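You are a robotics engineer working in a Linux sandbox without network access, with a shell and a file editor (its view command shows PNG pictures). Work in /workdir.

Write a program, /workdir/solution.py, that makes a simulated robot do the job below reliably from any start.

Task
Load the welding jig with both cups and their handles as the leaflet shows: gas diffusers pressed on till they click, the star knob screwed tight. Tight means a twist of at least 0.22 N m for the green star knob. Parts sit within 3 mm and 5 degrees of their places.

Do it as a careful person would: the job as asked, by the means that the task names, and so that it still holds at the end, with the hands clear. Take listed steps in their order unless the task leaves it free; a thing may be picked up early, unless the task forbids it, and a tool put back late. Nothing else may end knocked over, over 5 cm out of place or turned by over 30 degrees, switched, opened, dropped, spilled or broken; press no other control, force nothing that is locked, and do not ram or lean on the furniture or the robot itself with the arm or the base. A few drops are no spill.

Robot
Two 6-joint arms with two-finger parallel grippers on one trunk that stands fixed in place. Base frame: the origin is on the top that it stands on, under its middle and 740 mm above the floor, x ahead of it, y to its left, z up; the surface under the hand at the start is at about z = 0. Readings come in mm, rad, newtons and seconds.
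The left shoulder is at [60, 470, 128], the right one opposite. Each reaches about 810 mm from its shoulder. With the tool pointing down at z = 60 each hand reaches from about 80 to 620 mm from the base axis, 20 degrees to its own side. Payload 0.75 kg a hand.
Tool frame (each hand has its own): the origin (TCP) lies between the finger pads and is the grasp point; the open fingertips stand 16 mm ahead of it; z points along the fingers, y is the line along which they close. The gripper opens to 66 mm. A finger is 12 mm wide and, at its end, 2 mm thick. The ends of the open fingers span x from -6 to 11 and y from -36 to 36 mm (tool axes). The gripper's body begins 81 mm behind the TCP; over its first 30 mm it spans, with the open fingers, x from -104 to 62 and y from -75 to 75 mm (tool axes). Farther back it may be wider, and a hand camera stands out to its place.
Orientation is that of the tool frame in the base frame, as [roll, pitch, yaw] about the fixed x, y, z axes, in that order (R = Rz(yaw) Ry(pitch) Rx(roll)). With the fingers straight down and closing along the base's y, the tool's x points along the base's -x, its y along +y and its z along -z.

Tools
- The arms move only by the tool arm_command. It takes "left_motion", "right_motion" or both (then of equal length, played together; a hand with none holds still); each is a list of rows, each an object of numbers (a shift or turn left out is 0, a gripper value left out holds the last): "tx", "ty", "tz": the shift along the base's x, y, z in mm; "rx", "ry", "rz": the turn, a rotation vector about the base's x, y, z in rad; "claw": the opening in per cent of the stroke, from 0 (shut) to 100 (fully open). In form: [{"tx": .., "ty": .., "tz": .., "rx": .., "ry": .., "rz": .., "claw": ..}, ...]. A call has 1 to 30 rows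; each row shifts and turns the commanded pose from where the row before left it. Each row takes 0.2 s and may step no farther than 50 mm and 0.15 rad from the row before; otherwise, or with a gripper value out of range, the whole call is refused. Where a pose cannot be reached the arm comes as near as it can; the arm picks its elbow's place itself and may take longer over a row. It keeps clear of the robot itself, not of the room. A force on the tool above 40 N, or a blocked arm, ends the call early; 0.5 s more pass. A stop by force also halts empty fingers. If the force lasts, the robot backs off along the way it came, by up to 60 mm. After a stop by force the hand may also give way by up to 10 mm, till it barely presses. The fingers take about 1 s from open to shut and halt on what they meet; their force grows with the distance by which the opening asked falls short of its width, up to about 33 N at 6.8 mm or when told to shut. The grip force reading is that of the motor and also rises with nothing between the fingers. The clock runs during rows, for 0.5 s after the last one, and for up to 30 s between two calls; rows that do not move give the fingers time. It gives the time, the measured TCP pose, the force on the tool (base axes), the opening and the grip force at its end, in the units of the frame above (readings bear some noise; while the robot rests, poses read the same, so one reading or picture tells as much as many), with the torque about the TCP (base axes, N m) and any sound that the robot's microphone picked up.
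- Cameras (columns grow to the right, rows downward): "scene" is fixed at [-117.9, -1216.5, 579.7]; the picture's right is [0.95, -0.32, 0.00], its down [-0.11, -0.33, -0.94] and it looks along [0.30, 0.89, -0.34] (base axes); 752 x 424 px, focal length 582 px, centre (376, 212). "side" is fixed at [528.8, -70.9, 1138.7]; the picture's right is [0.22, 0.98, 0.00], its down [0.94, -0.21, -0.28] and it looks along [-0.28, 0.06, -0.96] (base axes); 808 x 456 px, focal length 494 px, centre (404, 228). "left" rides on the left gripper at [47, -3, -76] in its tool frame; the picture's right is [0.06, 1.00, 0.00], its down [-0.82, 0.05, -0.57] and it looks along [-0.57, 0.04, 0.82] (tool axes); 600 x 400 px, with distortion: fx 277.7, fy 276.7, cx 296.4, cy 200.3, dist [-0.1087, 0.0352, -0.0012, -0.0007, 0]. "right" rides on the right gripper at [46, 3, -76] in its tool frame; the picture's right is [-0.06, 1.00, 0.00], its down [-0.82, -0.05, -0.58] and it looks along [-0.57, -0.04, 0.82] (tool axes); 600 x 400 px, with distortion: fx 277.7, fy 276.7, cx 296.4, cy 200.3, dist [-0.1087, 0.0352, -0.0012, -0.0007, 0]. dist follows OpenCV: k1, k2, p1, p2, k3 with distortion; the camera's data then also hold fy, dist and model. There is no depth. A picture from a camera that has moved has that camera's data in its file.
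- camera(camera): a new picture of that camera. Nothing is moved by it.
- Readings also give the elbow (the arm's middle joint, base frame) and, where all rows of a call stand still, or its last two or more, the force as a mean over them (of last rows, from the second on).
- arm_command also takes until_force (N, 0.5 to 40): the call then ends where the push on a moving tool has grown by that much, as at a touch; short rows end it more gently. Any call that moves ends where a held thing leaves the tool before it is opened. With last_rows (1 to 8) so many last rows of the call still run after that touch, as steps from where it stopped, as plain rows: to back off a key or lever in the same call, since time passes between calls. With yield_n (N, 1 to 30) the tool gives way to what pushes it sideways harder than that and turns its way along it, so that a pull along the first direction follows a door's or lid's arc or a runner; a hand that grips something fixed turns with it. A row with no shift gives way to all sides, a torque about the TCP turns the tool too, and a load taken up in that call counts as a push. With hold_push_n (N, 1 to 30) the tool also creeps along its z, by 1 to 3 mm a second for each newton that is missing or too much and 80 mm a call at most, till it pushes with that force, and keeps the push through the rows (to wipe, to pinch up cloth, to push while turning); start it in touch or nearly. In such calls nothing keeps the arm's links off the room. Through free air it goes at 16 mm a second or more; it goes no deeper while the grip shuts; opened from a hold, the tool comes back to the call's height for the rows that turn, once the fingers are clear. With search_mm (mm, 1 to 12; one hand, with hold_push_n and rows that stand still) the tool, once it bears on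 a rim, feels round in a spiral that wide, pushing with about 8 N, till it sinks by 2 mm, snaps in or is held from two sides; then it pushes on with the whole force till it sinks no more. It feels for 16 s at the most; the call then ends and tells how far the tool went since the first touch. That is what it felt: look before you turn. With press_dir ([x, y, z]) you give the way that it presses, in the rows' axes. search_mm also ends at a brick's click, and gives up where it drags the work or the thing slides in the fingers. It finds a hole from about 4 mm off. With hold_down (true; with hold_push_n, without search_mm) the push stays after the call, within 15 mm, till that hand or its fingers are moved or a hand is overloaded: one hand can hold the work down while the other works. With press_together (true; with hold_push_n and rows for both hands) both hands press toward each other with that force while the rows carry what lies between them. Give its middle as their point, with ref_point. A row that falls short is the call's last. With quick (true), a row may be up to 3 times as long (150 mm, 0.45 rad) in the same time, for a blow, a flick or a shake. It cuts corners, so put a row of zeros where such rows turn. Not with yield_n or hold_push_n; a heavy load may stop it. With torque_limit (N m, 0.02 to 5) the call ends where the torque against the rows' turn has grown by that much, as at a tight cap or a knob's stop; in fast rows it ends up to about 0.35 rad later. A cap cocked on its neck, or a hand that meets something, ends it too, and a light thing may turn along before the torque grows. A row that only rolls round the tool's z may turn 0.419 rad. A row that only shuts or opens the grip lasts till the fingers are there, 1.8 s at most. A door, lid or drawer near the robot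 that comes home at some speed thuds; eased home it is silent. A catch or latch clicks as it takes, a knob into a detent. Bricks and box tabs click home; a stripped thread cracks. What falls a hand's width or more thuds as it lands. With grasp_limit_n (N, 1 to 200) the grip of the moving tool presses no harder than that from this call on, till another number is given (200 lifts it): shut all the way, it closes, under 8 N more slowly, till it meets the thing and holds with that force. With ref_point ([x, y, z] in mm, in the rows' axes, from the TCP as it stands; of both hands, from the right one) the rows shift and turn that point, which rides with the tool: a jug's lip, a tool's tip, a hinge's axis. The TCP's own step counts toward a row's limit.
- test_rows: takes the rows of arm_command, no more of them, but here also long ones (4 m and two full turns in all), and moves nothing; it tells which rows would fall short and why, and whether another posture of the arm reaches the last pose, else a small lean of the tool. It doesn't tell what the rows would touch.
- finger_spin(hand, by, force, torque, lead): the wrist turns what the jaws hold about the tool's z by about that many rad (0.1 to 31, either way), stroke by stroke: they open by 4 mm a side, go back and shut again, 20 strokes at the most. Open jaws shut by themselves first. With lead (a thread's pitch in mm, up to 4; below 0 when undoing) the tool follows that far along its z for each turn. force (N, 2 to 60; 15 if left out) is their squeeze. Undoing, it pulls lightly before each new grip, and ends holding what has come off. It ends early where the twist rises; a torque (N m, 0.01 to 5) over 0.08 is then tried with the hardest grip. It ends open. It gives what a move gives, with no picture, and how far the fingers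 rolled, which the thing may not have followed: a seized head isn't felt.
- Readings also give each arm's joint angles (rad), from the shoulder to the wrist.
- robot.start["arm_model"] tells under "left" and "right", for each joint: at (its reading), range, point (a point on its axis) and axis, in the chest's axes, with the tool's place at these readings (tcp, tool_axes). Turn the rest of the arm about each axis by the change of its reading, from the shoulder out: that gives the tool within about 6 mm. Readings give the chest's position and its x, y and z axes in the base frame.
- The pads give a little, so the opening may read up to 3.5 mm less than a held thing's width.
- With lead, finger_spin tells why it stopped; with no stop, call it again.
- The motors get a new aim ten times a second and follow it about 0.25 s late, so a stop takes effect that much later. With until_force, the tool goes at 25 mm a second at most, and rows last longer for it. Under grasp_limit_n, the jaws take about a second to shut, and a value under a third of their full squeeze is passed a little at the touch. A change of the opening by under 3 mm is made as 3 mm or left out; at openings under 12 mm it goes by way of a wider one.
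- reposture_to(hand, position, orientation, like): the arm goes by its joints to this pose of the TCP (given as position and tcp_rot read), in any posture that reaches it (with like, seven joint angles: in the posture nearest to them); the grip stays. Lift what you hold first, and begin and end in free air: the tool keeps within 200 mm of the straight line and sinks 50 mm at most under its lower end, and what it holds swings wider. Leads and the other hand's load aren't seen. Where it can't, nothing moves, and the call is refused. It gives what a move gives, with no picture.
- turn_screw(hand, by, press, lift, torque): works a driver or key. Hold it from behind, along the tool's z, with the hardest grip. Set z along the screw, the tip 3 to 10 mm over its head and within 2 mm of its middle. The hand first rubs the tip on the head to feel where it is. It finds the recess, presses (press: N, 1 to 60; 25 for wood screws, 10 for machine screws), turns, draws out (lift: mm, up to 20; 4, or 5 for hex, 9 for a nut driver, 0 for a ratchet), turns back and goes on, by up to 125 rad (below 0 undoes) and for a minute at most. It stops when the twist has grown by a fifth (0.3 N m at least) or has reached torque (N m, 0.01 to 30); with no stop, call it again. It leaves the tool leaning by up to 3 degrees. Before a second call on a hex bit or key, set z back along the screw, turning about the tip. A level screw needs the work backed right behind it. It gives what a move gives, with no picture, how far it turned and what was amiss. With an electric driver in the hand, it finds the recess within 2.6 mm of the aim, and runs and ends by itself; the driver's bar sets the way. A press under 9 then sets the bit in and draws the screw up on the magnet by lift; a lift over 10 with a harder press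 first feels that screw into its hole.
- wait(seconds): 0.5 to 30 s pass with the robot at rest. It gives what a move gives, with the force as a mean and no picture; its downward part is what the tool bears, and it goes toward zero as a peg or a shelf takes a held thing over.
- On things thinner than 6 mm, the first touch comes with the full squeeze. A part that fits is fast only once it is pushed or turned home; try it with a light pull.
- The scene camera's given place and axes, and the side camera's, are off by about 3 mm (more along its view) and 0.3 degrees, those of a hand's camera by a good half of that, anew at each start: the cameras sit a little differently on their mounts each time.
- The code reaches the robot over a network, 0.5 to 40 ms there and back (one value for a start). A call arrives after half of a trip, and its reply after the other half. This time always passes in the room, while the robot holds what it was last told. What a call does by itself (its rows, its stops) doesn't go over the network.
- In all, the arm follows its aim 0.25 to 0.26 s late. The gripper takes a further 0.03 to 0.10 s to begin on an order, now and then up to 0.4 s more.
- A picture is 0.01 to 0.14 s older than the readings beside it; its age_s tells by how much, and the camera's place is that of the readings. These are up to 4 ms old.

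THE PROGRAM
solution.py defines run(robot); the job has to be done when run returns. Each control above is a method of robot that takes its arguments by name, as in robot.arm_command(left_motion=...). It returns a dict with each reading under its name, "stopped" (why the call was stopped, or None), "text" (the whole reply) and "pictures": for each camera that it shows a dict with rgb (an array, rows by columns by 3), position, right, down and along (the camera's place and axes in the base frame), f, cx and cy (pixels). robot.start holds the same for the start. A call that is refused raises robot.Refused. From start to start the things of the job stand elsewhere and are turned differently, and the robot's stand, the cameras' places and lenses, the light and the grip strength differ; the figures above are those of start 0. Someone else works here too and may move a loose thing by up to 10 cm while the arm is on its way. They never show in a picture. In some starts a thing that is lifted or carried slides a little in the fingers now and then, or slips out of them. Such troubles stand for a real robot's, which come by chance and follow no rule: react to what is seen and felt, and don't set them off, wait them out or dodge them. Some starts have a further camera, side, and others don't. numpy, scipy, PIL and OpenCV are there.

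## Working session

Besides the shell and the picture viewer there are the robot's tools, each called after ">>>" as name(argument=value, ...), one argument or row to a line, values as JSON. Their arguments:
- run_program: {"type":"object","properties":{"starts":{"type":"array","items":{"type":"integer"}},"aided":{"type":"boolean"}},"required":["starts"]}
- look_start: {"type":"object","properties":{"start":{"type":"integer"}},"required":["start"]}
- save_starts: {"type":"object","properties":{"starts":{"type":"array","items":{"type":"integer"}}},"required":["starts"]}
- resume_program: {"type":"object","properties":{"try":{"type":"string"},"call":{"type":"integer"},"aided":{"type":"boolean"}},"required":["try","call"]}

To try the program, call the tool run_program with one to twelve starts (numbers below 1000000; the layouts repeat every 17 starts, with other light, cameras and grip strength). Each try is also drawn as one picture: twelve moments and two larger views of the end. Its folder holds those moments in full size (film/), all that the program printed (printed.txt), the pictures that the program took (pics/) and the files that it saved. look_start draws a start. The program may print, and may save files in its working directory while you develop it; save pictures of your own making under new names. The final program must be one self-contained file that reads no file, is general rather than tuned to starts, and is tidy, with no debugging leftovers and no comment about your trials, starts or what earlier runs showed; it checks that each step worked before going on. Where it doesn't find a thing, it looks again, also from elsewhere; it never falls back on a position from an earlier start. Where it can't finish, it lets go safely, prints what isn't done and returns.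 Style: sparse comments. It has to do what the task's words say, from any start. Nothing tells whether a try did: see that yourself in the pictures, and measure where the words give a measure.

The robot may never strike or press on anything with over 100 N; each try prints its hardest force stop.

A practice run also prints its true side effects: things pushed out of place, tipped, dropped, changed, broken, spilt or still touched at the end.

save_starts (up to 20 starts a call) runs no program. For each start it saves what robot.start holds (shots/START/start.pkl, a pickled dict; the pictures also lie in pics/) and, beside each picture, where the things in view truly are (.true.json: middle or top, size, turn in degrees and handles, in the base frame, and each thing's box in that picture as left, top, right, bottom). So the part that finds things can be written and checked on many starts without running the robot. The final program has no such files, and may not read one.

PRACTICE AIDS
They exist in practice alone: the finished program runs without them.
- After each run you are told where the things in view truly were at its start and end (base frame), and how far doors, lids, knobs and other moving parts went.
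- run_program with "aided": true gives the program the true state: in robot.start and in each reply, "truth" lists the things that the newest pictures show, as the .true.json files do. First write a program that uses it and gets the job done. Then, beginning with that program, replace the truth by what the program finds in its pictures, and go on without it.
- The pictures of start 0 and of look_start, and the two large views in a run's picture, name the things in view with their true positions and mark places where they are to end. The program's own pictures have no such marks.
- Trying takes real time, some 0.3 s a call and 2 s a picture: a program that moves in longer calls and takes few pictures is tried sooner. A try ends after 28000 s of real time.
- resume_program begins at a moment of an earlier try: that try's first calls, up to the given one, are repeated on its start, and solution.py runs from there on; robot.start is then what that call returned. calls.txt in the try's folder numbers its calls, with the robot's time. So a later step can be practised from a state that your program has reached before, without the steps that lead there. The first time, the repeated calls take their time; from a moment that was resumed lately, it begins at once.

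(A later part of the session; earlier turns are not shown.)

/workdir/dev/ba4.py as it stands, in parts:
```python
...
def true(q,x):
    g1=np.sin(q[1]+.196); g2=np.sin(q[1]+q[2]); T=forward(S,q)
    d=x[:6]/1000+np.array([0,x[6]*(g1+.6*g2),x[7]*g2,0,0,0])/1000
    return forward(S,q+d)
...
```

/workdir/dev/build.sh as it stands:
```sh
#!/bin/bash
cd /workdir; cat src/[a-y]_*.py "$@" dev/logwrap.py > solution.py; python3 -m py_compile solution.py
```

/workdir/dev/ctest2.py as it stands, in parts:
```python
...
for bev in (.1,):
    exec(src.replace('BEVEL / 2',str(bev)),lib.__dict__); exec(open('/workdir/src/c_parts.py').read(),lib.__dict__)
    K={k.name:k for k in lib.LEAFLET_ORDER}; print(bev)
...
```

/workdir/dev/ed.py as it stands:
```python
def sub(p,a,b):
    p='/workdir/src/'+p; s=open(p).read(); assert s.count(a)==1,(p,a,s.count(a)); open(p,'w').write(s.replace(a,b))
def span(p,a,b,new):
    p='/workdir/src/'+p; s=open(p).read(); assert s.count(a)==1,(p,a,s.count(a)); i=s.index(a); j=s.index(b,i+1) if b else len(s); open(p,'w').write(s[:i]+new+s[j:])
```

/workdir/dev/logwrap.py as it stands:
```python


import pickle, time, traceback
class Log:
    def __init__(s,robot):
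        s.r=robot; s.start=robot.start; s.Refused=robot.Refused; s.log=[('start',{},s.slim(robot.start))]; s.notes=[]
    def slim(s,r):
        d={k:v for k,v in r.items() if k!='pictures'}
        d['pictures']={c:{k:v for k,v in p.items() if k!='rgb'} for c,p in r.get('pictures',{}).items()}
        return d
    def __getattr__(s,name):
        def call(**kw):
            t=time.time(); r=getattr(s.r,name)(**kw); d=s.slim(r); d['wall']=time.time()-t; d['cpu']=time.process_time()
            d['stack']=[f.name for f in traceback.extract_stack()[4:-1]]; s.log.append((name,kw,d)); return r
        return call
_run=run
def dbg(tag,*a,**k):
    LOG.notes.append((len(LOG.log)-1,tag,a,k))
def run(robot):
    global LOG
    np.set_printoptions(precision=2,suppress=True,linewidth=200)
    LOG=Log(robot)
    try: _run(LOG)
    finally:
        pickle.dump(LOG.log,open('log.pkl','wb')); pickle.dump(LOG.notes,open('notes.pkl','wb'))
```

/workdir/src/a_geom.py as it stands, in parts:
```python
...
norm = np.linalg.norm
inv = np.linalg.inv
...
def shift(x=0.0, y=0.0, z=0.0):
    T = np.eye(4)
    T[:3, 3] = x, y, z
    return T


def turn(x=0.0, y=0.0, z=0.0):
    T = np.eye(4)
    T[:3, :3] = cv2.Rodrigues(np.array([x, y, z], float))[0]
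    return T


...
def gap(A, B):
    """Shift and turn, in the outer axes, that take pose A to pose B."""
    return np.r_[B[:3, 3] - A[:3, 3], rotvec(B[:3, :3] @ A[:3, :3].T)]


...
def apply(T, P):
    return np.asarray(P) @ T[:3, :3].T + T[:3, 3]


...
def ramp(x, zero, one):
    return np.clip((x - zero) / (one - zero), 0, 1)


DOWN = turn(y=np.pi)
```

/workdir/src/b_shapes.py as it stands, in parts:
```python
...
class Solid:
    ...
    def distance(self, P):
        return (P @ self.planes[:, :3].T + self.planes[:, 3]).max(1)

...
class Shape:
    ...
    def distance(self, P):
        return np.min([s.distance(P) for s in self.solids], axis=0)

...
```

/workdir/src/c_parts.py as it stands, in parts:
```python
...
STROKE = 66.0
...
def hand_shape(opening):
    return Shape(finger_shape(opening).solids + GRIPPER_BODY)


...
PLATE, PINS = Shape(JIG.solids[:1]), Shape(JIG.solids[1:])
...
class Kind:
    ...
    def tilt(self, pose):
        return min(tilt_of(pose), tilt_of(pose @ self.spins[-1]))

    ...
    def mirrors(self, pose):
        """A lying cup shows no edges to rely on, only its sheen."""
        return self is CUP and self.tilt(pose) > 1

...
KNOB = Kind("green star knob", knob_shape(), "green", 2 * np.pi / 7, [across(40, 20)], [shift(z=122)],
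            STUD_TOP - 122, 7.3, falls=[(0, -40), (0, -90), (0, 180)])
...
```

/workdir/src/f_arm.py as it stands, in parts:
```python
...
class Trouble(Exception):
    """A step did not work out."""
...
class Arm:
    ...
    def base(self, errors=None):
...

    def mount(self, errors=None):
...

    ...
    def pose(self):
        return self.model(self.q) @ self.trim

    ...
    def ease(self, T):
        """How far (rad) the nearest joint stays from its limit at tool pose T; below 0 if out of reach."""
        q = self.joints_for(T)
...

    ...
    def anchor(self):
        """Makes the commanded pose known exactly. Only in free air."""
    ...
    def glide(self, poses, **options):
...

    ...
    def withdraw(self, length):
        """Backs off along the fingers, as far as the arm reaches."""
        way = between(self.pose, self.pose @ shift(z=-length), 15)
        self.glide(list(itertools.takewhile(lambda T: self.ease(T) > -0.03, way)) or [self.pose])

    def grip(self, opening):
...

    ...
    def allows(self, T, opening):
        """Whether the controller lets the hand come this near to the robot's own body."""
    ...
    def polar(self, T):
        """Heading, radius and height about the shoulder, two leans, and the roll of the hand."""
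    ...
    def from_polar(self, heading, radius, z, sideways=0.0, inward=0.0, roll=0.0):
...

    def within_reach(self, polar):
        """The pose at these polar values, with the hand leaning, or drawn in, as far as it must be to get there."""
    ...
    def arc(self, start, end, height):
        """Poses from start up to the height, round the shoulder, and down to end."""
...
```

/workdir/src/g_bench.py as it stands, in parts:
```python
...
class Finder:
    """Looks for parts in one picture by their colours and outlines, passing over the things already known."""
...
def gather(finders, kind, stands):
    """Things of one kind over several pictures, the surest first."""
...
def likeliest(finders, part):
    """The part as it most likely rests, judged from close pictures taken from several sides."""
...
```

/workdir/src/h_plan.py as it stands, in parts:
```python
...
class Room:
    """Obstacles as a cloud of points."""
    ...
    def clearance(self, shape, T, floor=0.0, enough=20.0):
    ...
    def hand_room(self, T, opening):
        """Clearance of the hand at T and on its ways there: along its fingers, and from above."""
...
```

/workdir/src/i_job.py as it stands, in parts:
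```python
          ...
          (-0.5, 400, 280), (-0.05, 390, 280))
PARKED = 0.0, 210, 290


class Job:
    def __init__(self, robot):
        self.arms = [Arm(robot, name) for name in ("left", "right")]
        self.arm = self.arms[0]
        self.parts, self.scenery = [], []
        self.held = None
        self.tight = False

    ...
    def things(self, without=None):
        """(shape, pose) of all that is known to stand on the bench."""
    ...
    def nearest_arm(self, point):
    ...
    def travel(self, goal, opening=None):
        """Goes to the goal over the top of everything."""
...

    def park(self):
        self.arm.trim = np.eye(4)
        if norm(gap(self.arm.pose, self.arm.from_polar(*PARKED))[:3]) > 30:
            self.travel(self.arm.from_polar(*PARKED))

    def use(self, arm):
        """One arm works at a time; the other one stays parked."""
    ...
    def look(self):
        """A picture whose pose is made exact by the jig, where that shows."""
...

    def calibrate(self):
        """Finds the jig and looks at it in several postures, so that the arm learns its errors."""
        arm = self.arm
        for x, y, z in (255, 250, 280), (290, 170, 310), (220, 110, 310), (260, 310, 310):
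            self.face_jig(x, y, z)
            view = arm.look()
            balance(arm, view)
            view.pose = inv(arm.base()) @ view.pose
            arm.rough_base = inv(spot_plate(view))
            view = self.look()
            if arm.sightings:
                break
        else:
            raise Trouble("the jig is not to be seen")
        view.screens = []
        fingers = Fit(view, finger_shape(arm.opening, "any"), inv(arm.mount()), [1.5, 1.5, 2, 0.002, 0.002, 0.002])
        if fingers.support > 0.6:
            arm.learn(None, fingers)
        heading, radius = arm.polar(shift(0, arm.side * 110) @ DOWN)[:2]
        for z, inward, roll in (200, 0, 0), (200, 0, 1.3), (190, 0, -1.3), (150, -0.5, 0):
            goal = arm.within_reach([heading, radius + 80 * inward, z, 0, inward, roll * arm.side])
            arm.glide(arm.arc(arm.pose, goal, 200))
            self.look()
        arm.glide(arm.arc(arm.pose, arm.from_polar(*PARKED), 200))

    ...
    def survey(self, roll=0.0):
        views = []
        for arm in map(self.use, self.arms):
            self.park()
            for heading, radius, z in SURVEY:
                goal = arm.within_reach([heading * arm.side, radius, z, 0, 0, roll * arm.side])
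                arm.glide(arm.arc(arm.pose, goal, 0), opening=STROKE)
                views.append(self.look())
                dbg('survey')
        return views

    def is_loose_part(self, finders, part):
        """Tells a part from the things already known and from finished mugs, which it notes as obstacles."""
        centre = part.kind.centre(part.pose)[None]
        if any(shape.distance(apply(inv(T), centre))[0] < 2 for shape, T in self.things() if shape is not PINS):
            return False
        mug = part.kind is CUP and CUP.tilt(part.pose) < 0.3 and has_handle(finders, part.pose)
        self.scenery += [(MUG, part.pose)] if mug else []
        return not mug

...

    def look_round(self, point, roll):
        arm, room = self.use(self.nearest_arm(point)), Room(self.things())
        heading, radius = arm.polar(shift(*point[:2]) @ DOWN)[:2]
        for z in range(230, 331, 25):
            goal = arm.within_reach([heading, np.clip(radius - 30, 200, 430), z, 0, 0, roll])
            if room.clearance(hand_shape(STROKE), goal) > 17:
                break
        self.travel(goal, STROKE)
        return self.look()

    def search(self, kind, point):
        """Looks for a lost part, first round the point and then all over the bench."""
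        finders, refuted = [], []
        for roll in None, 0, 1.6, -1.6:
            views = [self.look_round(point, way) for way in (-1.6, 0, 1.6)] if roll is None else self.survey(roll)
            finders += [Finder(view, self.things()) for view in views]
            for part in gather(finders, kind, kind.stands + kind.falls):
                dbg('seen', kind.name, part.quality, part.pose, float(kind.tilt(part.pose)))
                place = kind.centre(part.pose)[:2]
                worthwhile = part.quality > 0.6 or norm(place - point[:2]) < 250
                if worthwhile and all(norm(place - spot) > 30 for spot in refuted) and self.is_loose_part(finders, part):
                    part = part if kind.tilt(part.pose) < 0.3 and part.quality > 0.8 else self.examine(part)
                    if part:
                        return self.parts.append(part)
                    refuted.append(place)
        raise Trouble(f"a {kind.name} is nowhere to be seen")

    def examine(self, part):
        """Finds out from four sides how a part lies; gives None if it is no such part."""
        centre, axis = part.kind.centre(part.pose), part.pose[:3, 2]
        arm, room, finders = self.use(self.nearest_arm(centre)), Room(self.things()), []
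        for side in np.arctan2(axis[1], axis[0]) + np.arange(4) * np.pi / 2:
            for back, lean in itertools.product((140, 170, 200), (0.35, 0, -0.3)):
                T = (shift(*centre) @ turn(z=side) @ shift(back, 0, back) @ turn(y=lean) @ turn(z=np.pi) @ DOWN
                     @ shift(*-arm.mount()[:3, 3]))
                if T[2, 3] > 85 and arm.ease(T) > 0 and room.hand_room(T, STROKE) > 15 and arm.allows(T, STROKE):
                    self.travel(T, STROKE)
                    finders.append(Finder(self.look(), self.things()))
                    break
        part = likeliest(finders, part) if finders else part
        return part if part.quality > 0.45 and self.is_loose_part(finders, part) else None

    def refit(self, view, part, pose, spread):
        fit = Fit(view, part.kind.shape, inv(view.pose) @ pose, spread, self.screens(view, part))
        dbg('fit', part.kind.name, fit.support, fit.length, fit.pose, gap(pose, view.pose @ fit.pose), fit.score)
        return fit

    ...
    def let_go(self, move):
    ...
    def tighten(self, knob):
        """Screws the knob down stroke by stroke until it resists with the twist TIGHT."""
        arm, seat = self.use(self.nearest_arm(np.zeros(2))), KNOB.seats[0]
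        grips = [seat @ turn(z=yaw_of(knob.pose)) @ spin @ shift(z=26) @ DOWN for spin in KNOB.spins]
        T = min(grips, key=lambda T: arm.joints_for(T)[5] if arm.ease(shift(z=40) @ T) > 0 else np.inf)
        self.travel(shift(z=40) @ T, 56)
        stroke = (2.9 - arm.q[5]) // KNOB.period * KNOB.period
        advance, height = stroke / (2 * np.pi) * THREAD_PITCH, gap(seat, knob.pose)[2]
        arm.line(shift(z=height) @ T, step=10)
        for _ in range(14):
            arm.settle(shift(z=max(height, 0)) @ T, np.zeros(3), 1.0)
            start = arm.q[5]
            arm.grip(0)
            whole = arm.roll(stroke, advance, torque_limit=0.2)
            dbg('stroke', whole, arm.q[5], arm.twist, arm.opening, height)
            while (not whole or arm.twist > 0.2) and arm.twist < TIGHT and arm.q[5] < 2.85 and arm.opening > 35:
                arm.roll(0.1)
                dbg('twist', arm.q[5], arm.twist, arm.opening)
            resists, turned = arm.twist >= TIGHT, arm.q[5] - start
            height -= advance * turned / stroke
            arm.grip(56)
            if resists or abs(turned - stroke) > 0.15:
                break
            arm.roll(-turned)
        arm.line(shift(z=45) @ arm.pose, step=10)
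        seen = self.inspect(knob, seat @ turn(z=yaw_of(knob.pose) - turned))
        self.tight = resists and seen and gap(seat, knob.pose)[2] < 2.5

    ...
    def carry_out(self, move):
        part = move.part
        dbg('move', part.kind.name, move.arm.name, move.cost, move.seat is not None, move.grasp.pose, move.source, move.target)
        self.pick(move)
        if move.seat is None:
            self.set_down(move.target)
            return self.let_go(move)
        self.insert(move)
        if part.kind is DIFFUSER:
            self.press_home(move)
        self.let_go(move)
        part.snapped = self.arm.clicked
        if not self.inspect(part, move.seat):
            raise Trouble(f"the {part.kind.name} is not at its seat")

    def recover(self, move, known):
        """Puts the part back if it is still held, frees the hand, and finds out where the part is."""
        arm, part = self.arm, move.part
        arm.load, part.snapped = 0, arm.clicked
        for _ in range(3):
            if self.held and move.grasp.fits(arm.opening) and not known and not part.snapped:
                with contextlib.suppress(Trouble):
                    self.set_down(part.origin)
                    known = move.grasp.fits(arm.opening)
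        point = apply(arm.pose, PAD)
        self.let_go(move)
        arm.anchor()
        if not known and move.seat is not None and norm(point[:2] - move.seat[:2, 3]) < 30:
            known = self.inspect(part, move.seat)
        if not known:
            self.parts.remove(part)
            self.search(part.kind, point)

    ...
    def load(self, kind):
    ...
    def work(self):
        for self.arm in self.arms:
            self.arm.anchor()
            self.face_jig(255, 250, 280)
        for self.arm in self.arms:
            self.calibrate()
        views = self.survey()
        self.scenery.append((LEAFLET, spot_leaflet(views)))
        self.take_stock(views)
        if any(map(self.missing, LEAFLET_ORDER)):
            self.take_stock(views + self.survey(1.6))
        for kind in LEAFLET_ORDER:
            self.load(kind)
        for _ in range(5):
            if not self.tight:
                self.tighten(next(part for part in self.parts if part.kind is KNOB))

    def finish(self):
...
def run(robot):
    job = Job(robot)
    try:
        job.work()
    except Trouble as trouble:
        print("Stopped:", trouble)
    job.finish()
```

```bash
cd /workdir/dev && python3 - <<'E'
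from ed import *
sub('c_parts.py','> SKY))','> -0.6))')
sub('f_arm.py','''        self.glide(list(itertools.takewhile(lambda T: self.ease(T) > -0.03, way)) or [self.pose])
''','''        with contextlib.suppress(Trouble):
            self.glide(list(itertools.takewhile(lambda T: self.ease(T) > -0.03, way)) or [self.pose])
''')
span('i_job.py','    def look_round(self, point, roll):','    def refit(','''    def look_round(self, point, roll):
        arm, room = self.use(self.nearest_arm(point)), Room(self.things())
        heading, radius = arm.polar(shift(*point[:2]) @ DOWN)[:2]
        for z in range(230, 331, 25):
            goal = arm.within_reach([heading, np.clip(radius - 30, 200, 430), z, 0, 0, roll])
            if room.clearance(hand_shape(STROKE), goal) > 17:
                break
        return self.look_from(goal)

    def search(self, kind, point):
        """Looks for a lost part, first round the point and then all over the bench."""
        def promise(part):
            return part.quality - 0.3 * ramp(norm(kind.centre(part.pose)[:2] - point[:2]), 150, 300)

        finders, refuted = [], []
        for roll in None, 0, 1.6, -1.6:
            views = [self.look_round(point, way) for way in (-1.6, 0, 1.6)] if roll is None else self.survey(roll)
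            finders += [Finder(view, self.things()) for view in views]
            for part in sorted(gather(finders, kind, kind.stands + kind.falls), key=promise, reverse=True):
                dbg('seen', kind.name, part.quality, part.pose, float(kind.tilt(part.pose)))
                place = kind.centre(part.pose)[:2]
                fresh = promise(part) > 0.3 and all(norm(place - spot) > 30 for spot in refuted)
                if fresh and self.is_loose_part(finders, part):
                    part = part if kind.tilt(part.pose) < 0.3 and part.quality > 0.8 else self.examine(part)
                    if part:
                        return self.parts.append(part)
                    refuted.append(place)
        raise Trouble(f"a {kind.name} is nowhere to be seen")

    def examine(self, part):
        """Finds out from four sides how a part lies; gives None if it is no such part."""
        centre, axis = part.kind.centre(part.pose), part.pose[:3, 2]
        arm, room, finders = self.use(self.nearest_arm(centre)), Room(self.things()), []
        for side in np.arctan2(axis[1], axis[0]) + np.arange(4) * np.pi / 2:
            for back, lean in itertools.product((140, 170, 200), (0.35, 0, -0.3)):
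                T = (shift(*centre) @ turn(z=side) @ shift(back, 0, back) @ turn(y=lean) @ turn(z=np.pi) @ DOWN
                     @ shift(*-arm.mount()[:3, 3]))
                if T[2, 3] > 85 and arm.ease(T) > 0 and room.hand_room(T, STROKE) > 15 and arm.allows(T, STROKE):
                    finders.append(Finder(self.look_from(T), self.things()))
                    break
        part = likeliest(finders, part) if finders else part
        sure = part.quality > (0.75 if part.kind.mirrors(part.pose) else 0.45)
        return part if sure and self.is_loose_part(finders, part) else None

''')
sub('i_job.py','''    def calibrate(self):
''','''    def look_from(self, goal):
        self.attempt(self.travel, goal, STROKE)
        return self.look()

    def calibrate(self):
''')
sub('i_job.py','''    def park(self):
        self.arm.trim = np.eye(4)
        if norm(gap(self.arm.pose, self.arm.from_polar(*PARKED))[:3]) > 30:
            self.travel(self.arm.from_polar(*PARKED))
''','''    def attempt(self, step, *arguments):
        """Takes a step that may fall short without harm."""
        try:
            step(*arguments)
        except Trouble as trouble:
            print(trouble)
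            dbg('trouble', str(trouble))
            self.arm.anchor()

    def park(self):
        self.arm.trim = np.eye(4)
        for _ in range(2):
            if norm(gap(self.arm.pose, self.arm.from_polar(*PARKED))[:3]) > 30:
                self.attempt(self.travel, self.arm.from_polar(*PARKED))
''')
sub('i_job.py','''                goal = arm.within_reach([heading * arm.side, radius, z, 0, 0, roll * arm.side])
                arm.glide(arm.arc(arm.pose, goal, 0), opening=STROKE)
                views.append(self.look())
''','''                views.append(self.look_from(arm.within_reach([heading * arm.side, radius, z, 0, 0, roll * arm.side])))
''')
sub('i_job.py','''        if any(shape.distance(apply(inv(T), centre))[0] < 2 for shape, T in self.things() if shape is not PINS):
            return False
''','''        known = any(shape.distance(apply(inv(T), centre))[0] < 2 for shape, T in self.things() if shape is not PINS)
        if known or abs(apply(inv(self.arm.base()), centre)[0, 1]) > BENCH_END:
            return False
''')
sub('i_job.py','''PARKED = 0.0, 210, 290
''','''PARKED = 0.0, 210, 290
BENCH_END = 650.0
''')
E
python3 - <<'E'
import json,glob
for n in (0,3,5,9):
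    for f in glob.glob(f'/workdir/shots/{n}/pics/*scene*.true.json'):
        d=json.load(open(f))
        print(n,[ (t.get('name'),t.get('middle') or t.get('top'),t.get('size')) for t in (d if isinstance(d,list) else d.get('things',d)) ][:40])
E
```

```text
0 [('copper nest', None, [58.0, 58.0, 18.0]), ('blue handle block', None, [30.0, 26.0, 45.0]), ('small steel cup', None, [50.0, 50.0, 62.0]), ('small cup handle', None, [27.0, 12.0, 38.0]), ('red pressure disc', None, [50.0, 50.0, 32.0]), ('copper nest', None, [58.0, 58.0, 18.0]), ('blue handle block', None, [30.0, 26.0, 45.0]), ('small steel cup', None, [50.0, 50.0, 62.0]), ('small cup handle', None, [27.0, 12.0, 38.0]), ('red pressure disc', None, [50.0, 50.0, 32.0]), ('grey clamp bar', None, [160.0, 26.0, 12.0]), ('brass collar', None, [22.0, 22.0, 12.0]), ('gas diffuser', None, [18.0, 18.0, 53.0]), ('gas diffuser', None, [18.0, 18.0, 53.0]), ('green star knob', None, [40.0, 39.0, 24.0]), ('leaflet', None, [420.0, 193.0, 265.0])]
3 [('copper nest', None, [58.0, 58.0, 18.0]), ('blue handle block', None, [30.0, 26.0, 45.0]), ('small steel cup', None, [50.0, 50.0, 62.0]), ('small cup handle', None, [27.0, 12.0, 38.0]), ('red pressure disc', None, [50.0, 50.0, 32.0]), ('copper nest', None, [58.0, 58.0, 18.0]), ('blue handle block', None, [30.0, 26.0, 45.0]), ('small steel cup', None, [50.0, 50.0, 62.0]), ('small cup handle', None, [27.0, 12.0, 38.0]), ('red pressure disc', None, [50.0, 50.0, 32.0]), ('grey clamp bar', None, [160.0, 26.0, 12.0]), ('brass collar', None, [22.0, 22.0, 12.0]), ('gas diffuser', None, [18.0, 18.0, 53.0]), ('gas diffuser', None, [18.0, 18.0, 53.0]), ('green star knob', None, [40.0, 39.0, 24.0]), ('leaflet', None, [420.0, 193.0, 265.0])]
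5 [('copper nest', None, [58.0, 58.0, 18.0]), ('blue handle block', None, [30.0, 26.0, 45.0]), ('small steel cup', None, [50.0, 50.0, 62.0]), ('small cup handle', None, [27.0, 12.0, 38.0]), ('red pressure disc', None, [50.0, 50.0, 32.0]), ('copper nest', None, [58.0, 58.0, 18.0]), ('blue handle block', None, [30.0, 26.0, 45.0]), ('small steel cup', None, [50.0, 50.0, 62.0]), ('small cup handle', None, [27.0, 12.0, 38.0]), ('red pressure disc', None, [50.0, 50.0, 32.0]), ('grey clamp bar', None, [160.0, 26.0, 12.0]), ('brass collar', None, [22.0, 22.0, 12.0]), ('gas diffuser', None, [18.0, 18.0, 53.0]), ('gas diffuser', None, [18.0, 18.0, 53.0]), ('green star knob', None, [40.0, 39.0, 24.0]), ('leaflet', None, [420.0, 193.0, 265.0])]
9 [('copper nest', None, [58.0, 58.0, 18.0]), ('blue handle block', None, [30.0, 26.0, 45.0]), ('small steel cup', None, [50.0, 50.0, 62.0]), ('small cup handle', None, [27.0, 12.0, 38.0]), ('red pressure disc', None, [50.0, 50.0, 32.0]), ('copper nest', None, [58.0, 58.0, 18.0]), ('blue handle block', None, [30.0, 26.0, 45.0]), ('small steel cup', None, [50.0, 50.0, 62.0]), ('small cup handle', None, [27.0, 12.0, 38.0]), ('red pressure disc', None, [50.0, 50.0, 32.0]), ('grey clamp bar', None, [160.0, 26.0, 12.0]), ('brass collar', None, [22.0, 22.0, 12.0]), ('gas diffuser', None, [18.0, 18.0, 53.0]), ('gas diffuser', None, [18.0, 18.0, 53.0]), ('green star knob', None, [40.0, 39.0, 24.0]), ('leaflet', None, [420.0, 193.0, 265.0])]
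```

```bash
cd /workdir/dev && python3 - <<'E'
from ed import *
sub('i_job.py','''        self.let_go(move)
        arm.anchor()
''','''        with contextlib.suppress(Trouble):
            self.let_go(move)
        arm.anchor()
''')
sub('i_job.py','''        arm = self.arm
        arm.grip(move.grasp.opening)
        self.held = None
''','''        arm, self.held = self.arm, None
        arm.grip(move.grasp.opening)
''')
sub('i_job.py','''                self.tighten(next(part for part in self.parts if part.kind is KNOB))
''','''                self.attempt(self.tighten, next(part for part in self.parts if part.kind is KNOB))
''')
sub('i_job.py','''        self.travel(shift(z=40) @ T, 56)
''','''        arm.grip(56)
        self.travel(shift(z=40) @ T)
''')
sub('i_job.py','''        with contextlib.suppress(Trouble):
            self.arm.load, self.held = 0, None
            self.arm.grip(self.arm.opening + 10)
            self.park()
''','''        self.arm.load = 0
        if self.held:
            self.attempt(self.set_down, self.held.origin)
        self.held = None
        self.attempt(self.arm.grip, self.arm.opening + 10)
        self.park()
''')
sub('i_job.py','''        print("Stopped:", trouble)
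    job.finish()
''','''        print("Stopped:", trouble)
    finally:
        job.finish()
''')
E
sed -i 's/^TEST=.*/TEST=[CUP,CUP,CUP,DIFFUSER,KNOB]/' tip.py; cd ..; dev/build.sh dev/tip.py
```

```text
(no output)
```

>>> run_program(
  starts=[3,17],
  aided=true,
)

```text
start 3: the program ran to its end; ended at 684 s after 559 calls; force stops 0; side effects: none; picture: runs/025_start3/film.png
truly, at the start (base frame, mm): copper nest middle [487.0, 350.0, 9.0], turned 32.0 degrees; blue handle block middle [385.0, 162.0, 23.0], turned -170.0 degrees; small steel cup middle [407.0, 504.0, 31.0], turned 118.0 degrees; small cup handle middle [300.0, 195.0, 6.0], turned 91.0 degrees; red pressure disc middle [210.0, 246.0, 16.0], turned 68.0 degrees; copper nest middle [377.0, 42.0, 9.0], turned 74.0 degrees; blue handle block middle [321.0, -193.0, 23.0], turned 142.0 degrees; small steel cup middle [266.0, -272.0, 31.0], turned 168.0 degrees; small cup handle middle [364.0, -318.0, 6.0], turned -80.0 degrees; red pressure disc middle [257.0, -400.0, 16.0], turned -100.0 degrees; grey clamp bar middle [113.0, 223.0, 6.0], turned 63.0 degrees; brass collar middle [369.0, 365.0, 6.0], turned -97.0 degrees; gas diffuser middle [451.0, 95.0, 27.0], turned 95.0 degrees; gas diffuser middle [424.0, -223.0, 27.0], turned -46.0 degrees; green star knob middle [495.0, -336.0, 12.0], turned 46.0 degrees; leaflet middle [619.0, -19.0, 133.0], turned -81.0 degrees
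truly, at the end (base frame, mm): copper nest middle [487.0, 350.0, 9.0], turned 32.0 degrees; blue handle block middle [385.0, 162.0, 23.0], turned -170.0 degrees; small steel cup middle [59.0, -190.0, 31.0], turned 166.0 degrees; small cup handle middle [300.0, 195.0, 6.0], turned 91.0 degrees; red pressure disc middle [210.0, 246.0, 16.0], turned 68.0 degrees; copper nest middle [377.0, 42.0, 9.0], turned 74.0 degrees; blue handle block middle [321.0, -193.0, 23.0], turned 142.0 degrees; small steel cup middle [249.0, -280.0, 31.0], turned -100.0 degrees; small cup handle middle [364.0, -318.0, 6.0], turned -80.0 degrees; red pressure disc middle [257.0, -400.0, 16.0], turned -100.0 degrees; grey clamp bar middle [113.0, 223.0, 6.0], turned 63.0 degrees; brass collar middle [369.0, 365.0, 6.0], turned -97.0 degrees; gas diffuser middle [90.0, -89.0, 27.0], turned -41.0 degrees; gas diffuser middle [424.0, -223.0, 27.0], turned -46.0 degrees; green star knob middle [66.0, 91.0, 12.0], turned -124.0 degrees; espresso mug middle [615.0, 573.0, 31.0], turned 110.0 degrees
upright steel cup 1
upright steel cup 1
upright steel cup 1
upright gas diffuser 1
upright green star knob 1
Not seated: 2 x copper nest, 2 x blue handle block, 2 x gas diffuser, 2 x steel cup, 2 x cup handle, 2 x red pressure disc, 1 x grey clamp bar, 1 x brass collar, 1 x green star knob
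The star knob is not tight.

start 17: the program ran to its end; ended at 747 s after 502 calls; force stops 0; side effects: none; picture: runs/025_start17/film.png
truly, at the start (base frame, mm): copper nest middle [162.0, 162.0, 9.0], turned 32.0 degrees; blue handle block middle [462.0, 143.0, 23.0], turned 159.0 degrees; small steel cup middle [285.0, 236.0, 31.0], turned 16.0 degrees; small cup handle middle [392.0, 301.0, 6.0], turned 47.0 degrees; red pressure disc middle [478.0, 313.0, 16.0], turned -73.0 degrees; copper nest middle [361.0, -269.0, 9.0], turned 174.0 degrees; blue handle block middle [357.0, -357.0, 23.0], turned -50.0 degrees; small steel cup middle [288.0, -368.0, 31.0], turned 104.0 degrees; small cup handle middle [462.0, -286.0, 6.0], turned -111.0 degrees; red pressure disc middle [497.0, -354.0, 16.0], turned 99.0 degrees; grey clamp bar middle [447.0, 11.0, 6.0], turned -135.0 degrees; brass collar middle [265.0, 147.0, 6.0], turned -109.0 degrees; gas diffuser middle [215.0, 385.0, 27.0], turned -49.0 degrees; gas diffuser middle [169.0, -290.0, 27.0], turned -10.0 degrees; green star knob middle [439.0, -176.0, 12.0], turned 177.0 degrees; leaflet middle [653.0, -69.0, 133.0], turned -88.0 degrees
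truly, at the end (base frame, mm): copper nest middle [162.0, 162.0, 9.0], turned 32.0 degrees; blue handle block middle [462.0, 143.0, 23.0], turned 159.0 degrees; small steel cup middle [148.0, 30.0, 31.0], turned 26.0 degrees; small cup handle middle [392.0, 301.0, 6.0], turned 47.0 degrees; red pressure disc middle [478.0, 313.0, 16.0], turned -73.0 degrees; copper nest middle [361.0, -269.0, 9.0], turned 174.0 degrees; blue handle block middle [357.0, -357.0, 23.0], turned -50.0 degrees; small steel cup middle [437.0, -466.0, 31.0], turned -20.0 degrees; small cup handle middle [462.0, -286.0, 6.0], turned -111.0 degrees; red pressure disc middle [497.0, -354.0, 16.0], turned 99.0 degrees; grey clamp bar middle [447.0, 11.0, 6.0], turned -135.0 degrees; brass collar middle [265.0, 147.0, 6.0], turned -109.0 degrees; gas diffuser middle [215.0, 385.0, 27.0], turned -49.0 degrees; gas diffuser middle [86.0, -103.0, 27.0], turned -65.0 degrees; green star knob middle [160.0, -150.0, 12.0], turned -51.0 degrees
upright steel cup 1
upright steel cup 1
upright steel cup 1
the right arm stopped: stopped in row 5 (right hand): the held thing left the tool; the commanded pose is now the measured one
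upright gas diffuser 2
upright green star knob 1
Not seated: 2 x copper nest, 2 x blue handle block, 2 x gas diffuser, 2 x steel cup, 2 x cup handle, 2 x red pressure disc, 1 x grey clamp bar, 1 x brass collar, 1 x green star knob
The star knob is not tight.
```

```bash
cd /workdir; dev/build.sh
```

```text
(no output)
```

>>> run_program(
  starts=[44,45,46,47,48,49],
)

```text
start 44: the program ran to its end; ended at 758 s after 546 calls; force stops 0; side effects: none; picture: runs/026_start44/film.png
truly, at the start (base frame, mm): copper nest middle [133.0, 238.0, 9.0], turned -98.0 degrees; blue handle block middle [471.0, -150.0, 23.0], turned 124.0 degrees; small steel cup middle [185.0, 79.0, 31.0], turned -61.0 degrees; small cup handle middle [452.0, 162.0, 6.0], turned 78.0 degrees; red pressure disc middle [482.0, 16.0, 16.0], turned 83.0 degrees; copper nest middle [209.0, -499.0, 9.0], turned -144.0 degrees; blue handle block middle [357.0, -491.0, 23.0], turned 76.0 degrees; small steel cup middle [252.0, -371.0, 31.0], turned 100.0 degrees; small cup handle middle [355.0, -376.0, 6.0], turned -110.0 degrees; red pressure disc middle [129.0, -259.0, 16.0], turned -46.0 degrees; grey clamp bar middle [415.0, -75.0, 6.0], turned -84.0 degrees; brass collar middle [426.0, -279.0, 6.0], turned 63.0 degrees; gas diffuser middle [316.0, 125.0, 27.0], turned 61.0 degrees; gas diffuser middle [327.0, -307.0, 27.0], turned 20.0 degrees; green star knob middle [426.0, -480.0, 12.0], turned 173.0 degrees; leaflet middle [653.0, -69.0, 133.0], turned -93.0 degrees
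truly, at the end (base frame, mm): copper nest middle [310.0, -40.0, 25.0], turned -68.0 degrees; blue handle block middle [310.0, 6.0, 39.0], turned 90.0 degrees; small steel cup middle [310.0, -40.0, 57.0], turned 104.0 degrees; small cup handle middle [310.0, -199.0, 60.0], turned -91.0 degrees; red pressure disc middle [310.0, -40.0, 98.0], turned 68.0 degrees; copper nest middle [310.0, -160.0, 25.0], turned -174.0 degrees; blue handle block middle [310.0, -206.0, 39.0], turned -90.0 degrees; small steel cup middle [310.0, -160.0, 57.0], turned 161.0 degrees; small cup handle middle [310.0, -1.0, 60.0], turned 92.0 degrees; red pressure disc middle [310.0, -160.0, 98.0], turned -76.0 degrees; grey clamp bar middle [310.0, -100.0, 104.0], turned -91.0 degrees; brass collar middle [310.0, -100.0, 116.0], turned 32.0 degrees; gas diffuser middle [353.0, 0.0, 48.0], turned 120.0 degrees; gas diffuser middle [353.0, -200.0, 48.0], turned -25.0 degrees; green star knob middle [310.0, -100.0, 134.0], turned 159.0 degrees
All parts are seated.
The star knob is tight.

start 45: the program ran to its end; ended at 667 s after 437 calls; force stops 0; side effects: none; picture: runs/026_start45/film.png
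truly, at the start (base frame, mm): copper nest middle [197.0, 379.0, 9.0], turned 58.0 degrees; blue handle block middle [430.0, 62.0, 23.0], turned -119.0 degrees; small steel cup middle [170.0, 121.0, 31.0], turned 62.0 degrees; small cup handle middle [329.0, 223.0, 6.0], turned 77.0 degrees; red pressure disc middle [274.0, 111.0, 16.0], turned -40.0 degrees; copper nest middle [425.0, -223.0, 9.0], turned 99.0 degrees; blue handle block middle [337.0, -307.0, 23.0], turned -19.0 degrees; small steel cup middle [200.0, -473.0, 31.0], turned 53.0 degrees; small cup handle middle [246.0, -372.0, 6.0], turned -76.0 degrees; red pressure disc middle [507.0, -344.0, 16.0], turned 0.0 degrees; grey clamp bar middle [399.0, -56.0, 6.0], turned -125.0 degrees; brass collar middle [360.0, 50.0, 6.0], turned -32.0 degrees; gas diffuser middle [355.0, 140.0, 27.0], turned 48.0 degrees; gas diffuser middle [233.0, -548.0, 27.0], turned -122.0 degrees; green star knob middle [391.0, -455.0, 12.0], turned -178.0 degrees; leaflet middle [591.0, -78.0, 133.0], turned -91.0 degrees
truly, at the end (base frame, mm): copper nest middle [260.0, -40.0, 25.0], turned 147.0 degrees; blue handle block middle [260.0, 6.0, 39.0], turned 90.0 degrees; small steel cup middle [170.0, 121.0, 31.0], turned 62.0 degrees; small cup handle middle [329.0, 223.0, 6.0], turned 77.0 degrees; red pressure disc middle [274.0, 111.0, 16.0], turned -40.0 degrees; copper nest middle [260.0, -160.0, 25.0], turned -7.0 degrees; blue handle block middle [260.0, -205.0, 39.0], turned -90.0 degrees; small steel cup middle [200.0, -473.0, 31.0], turned 53.0 degrees; small cup handle middle [246.0, -372.0, 6.0], turned -76.0 degrees; red pressure disc middle [507.0, -344.0, 16.0], turned 0.0 degrees; grey clamp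 bar middle [399.0, -56.0, 6.0], turned -125.0 degrees; brass collar middle [360.0, 50.0, 6.0], turned -32.0 degrees; gas diffuser middle [303.0, 0.0, 48.0], turned -71.0 degrees; gas diffuser middle [303.0, -200.0, 48.0], turned -105.0 degrees; green star knob middle [391.0, -455.0, 12.0], turned -178.0 degrees; espresso mug middle [615.0, 473.0, 31.0], turned 110.0 degrees
Stopped: a steel cup is nowhere to be seen
Not seated: 2 x steel cup, 2 x cup handle, 2 x red pressure disc, 1 x grey clamp bar, 1 x brass collar, 1 x green star knob
The star knob is not tight.

start 46: the program ran to its end; ended at 797 s after 692 calls; force stops 0; side effects: none; picture: runs/026_start46/film.png
truly, at the start (base frame, mm): copper nest middle [305.0, 166.0, 9.0], turned 31.0 degrees; blue handle block middle [333.0, 316.0, 23.0], turned 121.0 degrees; small steel cup middle [188.0, 262.0, 31.0], turned 125.0 degrees; small cup handle middle [504.0, 188.0, 6.0], turned 114.0 degrees; red pressure disc middle [178.0, 390.0, 16.0], turned 112.0 degrees; copper nest middle [464.0, -365.0, 9.0], turned -45.0 degrees; blue handle block middle [259.0, -362.0, 23.0], turned -59.0 degrees; small steel cup middle [198.0, -487.0, 31.0], turned -30.0 degrees; small cup handle middle [345.0, -366.0, 6.0], turned -83.0 degrees; red pressure disc middle [105.0, -218.0, 16.0], turned 169.0 degrees; grey clamp bar middle [411.0, -137.0, 6.0], turned -115.0 degrees; brass collar middle [102.0, 57.0, 6.0], turned 144.0 degrees; gas diffuser middle [614.0, 226.0, 27.0], turned -74.0 degrees; gas diffuser middle [393.0, -401.0, 27.0], turned 164.0 degrees; green star knob middle [257.0, -287.0, 12.0], turned 124.0 degrees
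truly, at the end (base frame, mm): copper nest middle [260.0, 10.0, 25.0], turned 121.0 degrees; blue handle block middle [260.0, 56.0, 39.0], turned 90.0 degrees; small steel cup middle [260.0, 10.0, 57.0], turned 96.0 degrees; small cup handle middle [260.0, 48.0, 60.0], turned 89.0 degrees; red pressure disc middle [260.0, 10.0, 98.0], turned -173.0 degrees; copper nest middle [260.0, -110.0, 25.0], turned -90.0 degrees; blue handle block middle [259.0, -156.0, 39.0], turned -87.0 degrees; small steel cup middle [260.0, -110.0, 57.0], turned 60.0 degrees; small cup handle middle [259.0, -148.0, 60.0], turned -88.0 degrees; red pressure disc middle [260.0, -110.0, 98.0], turned 154.0 degrees; grey clamp bar middle [260.0, -51.0, 104.0], turned -90.0 degrees; brass collar middle [260.0, -50.0, 116.0], turned 144.0 degrees; gas diffuser middle [303.0, 50.0, 48.0], turned 120.0 degrees; gas diffuser middle [303.0, -150.0, 48.0], turned 131.0 degrees; green star knob middle [260.0, -50.0, 134.0], turned 104.0 degrees; espresso mug middle [615.0, 523.0, 31.0], turned 110.0 degrees
the blue handle block does not lie where it did
All parts are seated.
The star knob is tight.

start 47: the program ran to its end; ended at 815 s after 615 calls; force stops 2, the hardest at 40 N; side effects: none; picture: runs/026_start47/film.png
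truly, at the start (base frame, mm): copper nest middle [367.0, 250.0, 9.0], turned -49.0 degrees; blue handle block middle [520.0, 169.0, 23.0], turned 179.0 degrees; small steel cup middle [321.0, 93.0, 31.0], turned -24.0 degrees; small cup handle middle [330.0, 173.0, 6.0], turned 72.0 degrees; red pressure disc middle [202.0, 133.0, 16.0], turned -75.0 degrees; copper nest middle [423.0, -198.0, 9.0], turned -75.0 degrees; blue handle block middle [225.0, -524.0, 23.0], turned 86.0 degrees; small steel cup middle [427.0, -326.0, 31.0], turned 175.0 degrees; small cup handle middle [405.0, -411.0, 6.0], turned -91.0 degrees; red pressure disc middle [390.0, -517.0, 16.0], turned -14.0 degrees; grey clamp bar middle [489.0, 48.0, 6.0], turned -91.0 degrees; brass collar middle [436.0, 36.0, 6.0], turned 40.0 degrees; gas diffuser middle [116.0, 257.0, 27.0], turned 80.0 degrees; gas diffuser middle [209.0, -609.0, 27.0], turned -45.0 degrees; green star knob middle [508.0, -410.0, 12.0], turned 51.0 degrees; leaflet middle [650.0, -245.0, 133.0], turned -90.0 degrees
truly, at the end (base frame, mm): copper nest middle [310.0, -90.0, 25.0], turned 76.0 degrees; blue handle block middle [310.0, -44.0, 39.0], turned 90.0 degrees; small steel cup middle [311.0, -210.0, 57.0], turned 7.0 degrees; small cup handle middle [310.0, -52.0, 60.0], turned 89.0 degrees; red pressure disc middle [311.0, -210.0, 98.0], turned -105.0 degrees; copper nest middle [310.0, -210.0, 25.0], turned -150.0 degrees; blue handle block middle [310.0, -255.0, 39.0], turned -89.0 degrees; small steel cup middle [310.0, -90.0, 57.0], turned 73.0 degrees; small cup handle middle [310.0, -248.0, 60.0], turned -90.0 degrees; red pressure disc middle [310.0, -90.0, 98.0], turned 61.0 degrees; grey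 clamp bar middle [310.0, -149.0, 104.0], turned -90.0 degrees; brass collar middle [310.0, -149.0, 116.0], turned 42.0 degrees; gas diffuser middle [353.0, -50.0, 48.0], turned -130.0 degrees; gas diffuser middle [353.0, -250.0, 48.0], turned -16.0 degrees; green star knob middle [310.0, -150.0, 134.0], turned -5.0 degrees
the right arm stopped: stopped in row 5 (right hand): the force on the tool passed its limit at 40 N (the readings are from after the stop); the commanded pose is now the measured one
the right arm stopped: stopped in row 5 (right hand): the force on the tool passed its limit at 40 N (the readings are from after the stop); the commanded pose is now the measured one
All parts are seated.
The star knob is tight.

start 48: the program ran to its end; ended at 747 s after 611 calls; force stops 0; side effects: none; picture: runs/026_start48/film.png
truly, at the start (base frame, mm): copper nest middle [201.0, 298.0, 9.0], turned -13.0 degrees; blue handle block middle [307.0, 446.0, 23.0], turned -67.0 degrees; small steel cup middle [403.0, 341.0, 31.0], turned -99.0 degrees; small cup handle middle [307.0, 348.0, 6.0], turned 59.0 degrees; red pressure disc middle [226.0, 398.0, 16.0], turned -146.0 degrees; copper nest middle [146.0, -179.0, 9.0], turned -171.0 degrees; blue handle block middle [105.0, -353.0, 23.0], turned 92.0 degrees; small steel cup middle [403.0, -228.0, 31.0], turned 20.0 degrees; small cup handle middle [270.0, -290.0, 6.0], turned -99.0 degrees; red pressure disc middle [254.0, -198.0, 16.0], turned -43.0 degrees; grey clamp bar middle [360.0, 120.0, 6.0], turned -100.0 degrees; brass collar middle [97.0, 116.0, 6.0], turned 30.0 degrees; gas diffuser middle [210.0, 466.0, 27.0], turned -78.0 degrees; gas diffuser middle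 [450.0, -378.0, 27.0], turned -65.0 degrees; green star knob middle [352.0, -89.0, 12.0], turned 160.0 degrees; espresso mug middle [573.0, 407.0, 31.0], turned -75.0 degrees
truly, at the end (base frame, mm): copper nest middle [210.0, 110.0, 25.0], turned 77.0 degrees; blue handle block middle [210.0, 155.0, 39.0], turned 90.0 degrees; small steel cup middle [210.0, 110.0, 57.0], turned -173.0 degrees; small cup handle middle [210.0, 148.0, 60.0], turned 92.0 degrees; red pressure disc middle [210.0, 110.0, 98.0], turned 169.0 degrees; copper nest middle [210.0, -10.0, 25.0], turned 69.0 degrees; blue handle block middle [210.0, -55.0, 39.0], turned -90.0 degrees; small steel cup middle [210.0, -9.0, 57.0], turned 80.0 degrees; small cup handle middle [210.0, -47.0, 60.0], turned -89.0 degrees; red pressure disc middle [210.0, -9.0, 98.0], turned -28.0 degrees; grey clamp bar middle [209.0, 51.0, 104.0], turned -90.0 degrees; brass collar middle [210.0, 50.0, 116.0], turned 90.0 degrees; gas diffuser middle [253.0, 150.0, 48.0], turned -64.0 degrees; gas diffuser middle [253.0, -50.0, 48.0], turned -95.0 degrees; green star knob middle [210.0, 50.0, 134.0], turned -153.0 degrees; espresso mug middle [573.0, 407.0, 31.0], turned -75.0 degrees
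All parts are seated.
The star knob is tight.

start 49: the program ran to its end; ended at 615 s after 434 calls; force stops 0; side effects: none; picture: runs/026_start49/film.png
truly, at the start (base frame, mm): copper nest middle [533.0, 388.0, 9.0], turned -44.0 degrees; blue handle block middle [330.0, 323.0, 23.0], turned -122.0 degrees; small steel cup middle [212.0, 574.0, 31.0], turned 117.0 degrees; small cup handle middle [390.0, 317.0, 6.0], turned 65.0 degrees; red pressure disc middle [79.0, 277.0, 16.0], turned 167.0 degrees; copper nest middle [108.0, -257.0, 9.0], turned -106.0 degrees; blue handle block middle [217.0, -278.0, 23.0], turned -169.0 degrees; small steel cup middle [95.0, -127.0, 31.0], turned 80.0 degrees; small cup handle middle [354.0, -179.0, 6.0], turned -106.0 degrees; red pressure disc middle [520.0, -307.0, 16.0], turned 133.0 degrees; grey clamp bar middle [364.0, -64.0, 6.0], turned -97.0 degrees; brass collar middle [365.0, 78.0, 6.0], turned -38.0 degrees; gas diffuser middle [171.0, 361.0, 27.0], turned 109.0 degrees; gas diffuser middle [173.0, -57.0, 27.0], turned -46.0 degrees; green star knob middle [491.0, -210.0, 12.0], turned 12.0 degrees; leaflet middle [574.0, 75.0, 133.0], turned -90.0 degrees
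truly, at the end (base frame, mm): copper nest middle [260.0, 160.0, 25.0], turned -14.0 degrees; blue handle block middle [260.0, 206.0, 39.0], turned 90.0 degrees; small steel cup middle [260.0, 160.0, 57.0], turned -3.0 degrees; small cup handle middle [390.0, 317.0, 6.0], turned 65.0 degrees; red pressure disc middle [79.0, 277.0, 16.0], turned 167.0 degrees; copper nest middle [260.0, 40.0, 25.0], turned 90.0 degrees; blue handle block middle [260.0, -5.0, 39.0], turned -90.0 degrees; small steel cup middle [260.0, 39.0, 57.0], turned 80.0 degrees; small cup handle middle [354.0, -179.0, 6.0], turned -106.0 degrees; red pressure disc middle [520.0, -307.0, 16.0], turned 133.0 degrees; grey clamp bar middle [364.0, -64.0, 6.0], turned -97.0 degrees; brass collar middle [365.0, 78.0, 6.0], turned -38.0 degrees; gas diffuser middle [303.0, 200.0, 48.0], turned 168.0 degrees; gas diffuser middle [303.0, 0.0, 48.0], turned -91.0 degrees; green star knob middle [491.0, -210.0, 12.0], turned 12.0 degrees; espresso mug middle [623.0, 457.0, 31.0], turned -75.0 degrees
the copper nest does not lie where it did
the steel cup is not at its seat
Stopped: a steel cup is nowhere to be seen
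Not seated: 1 x steel cup, 2 x cup handle, 2 x red pressure disc, 1 x grey clamp bar, 1 x brass collar, 1 x green star knob
The star knob is not tight.
```

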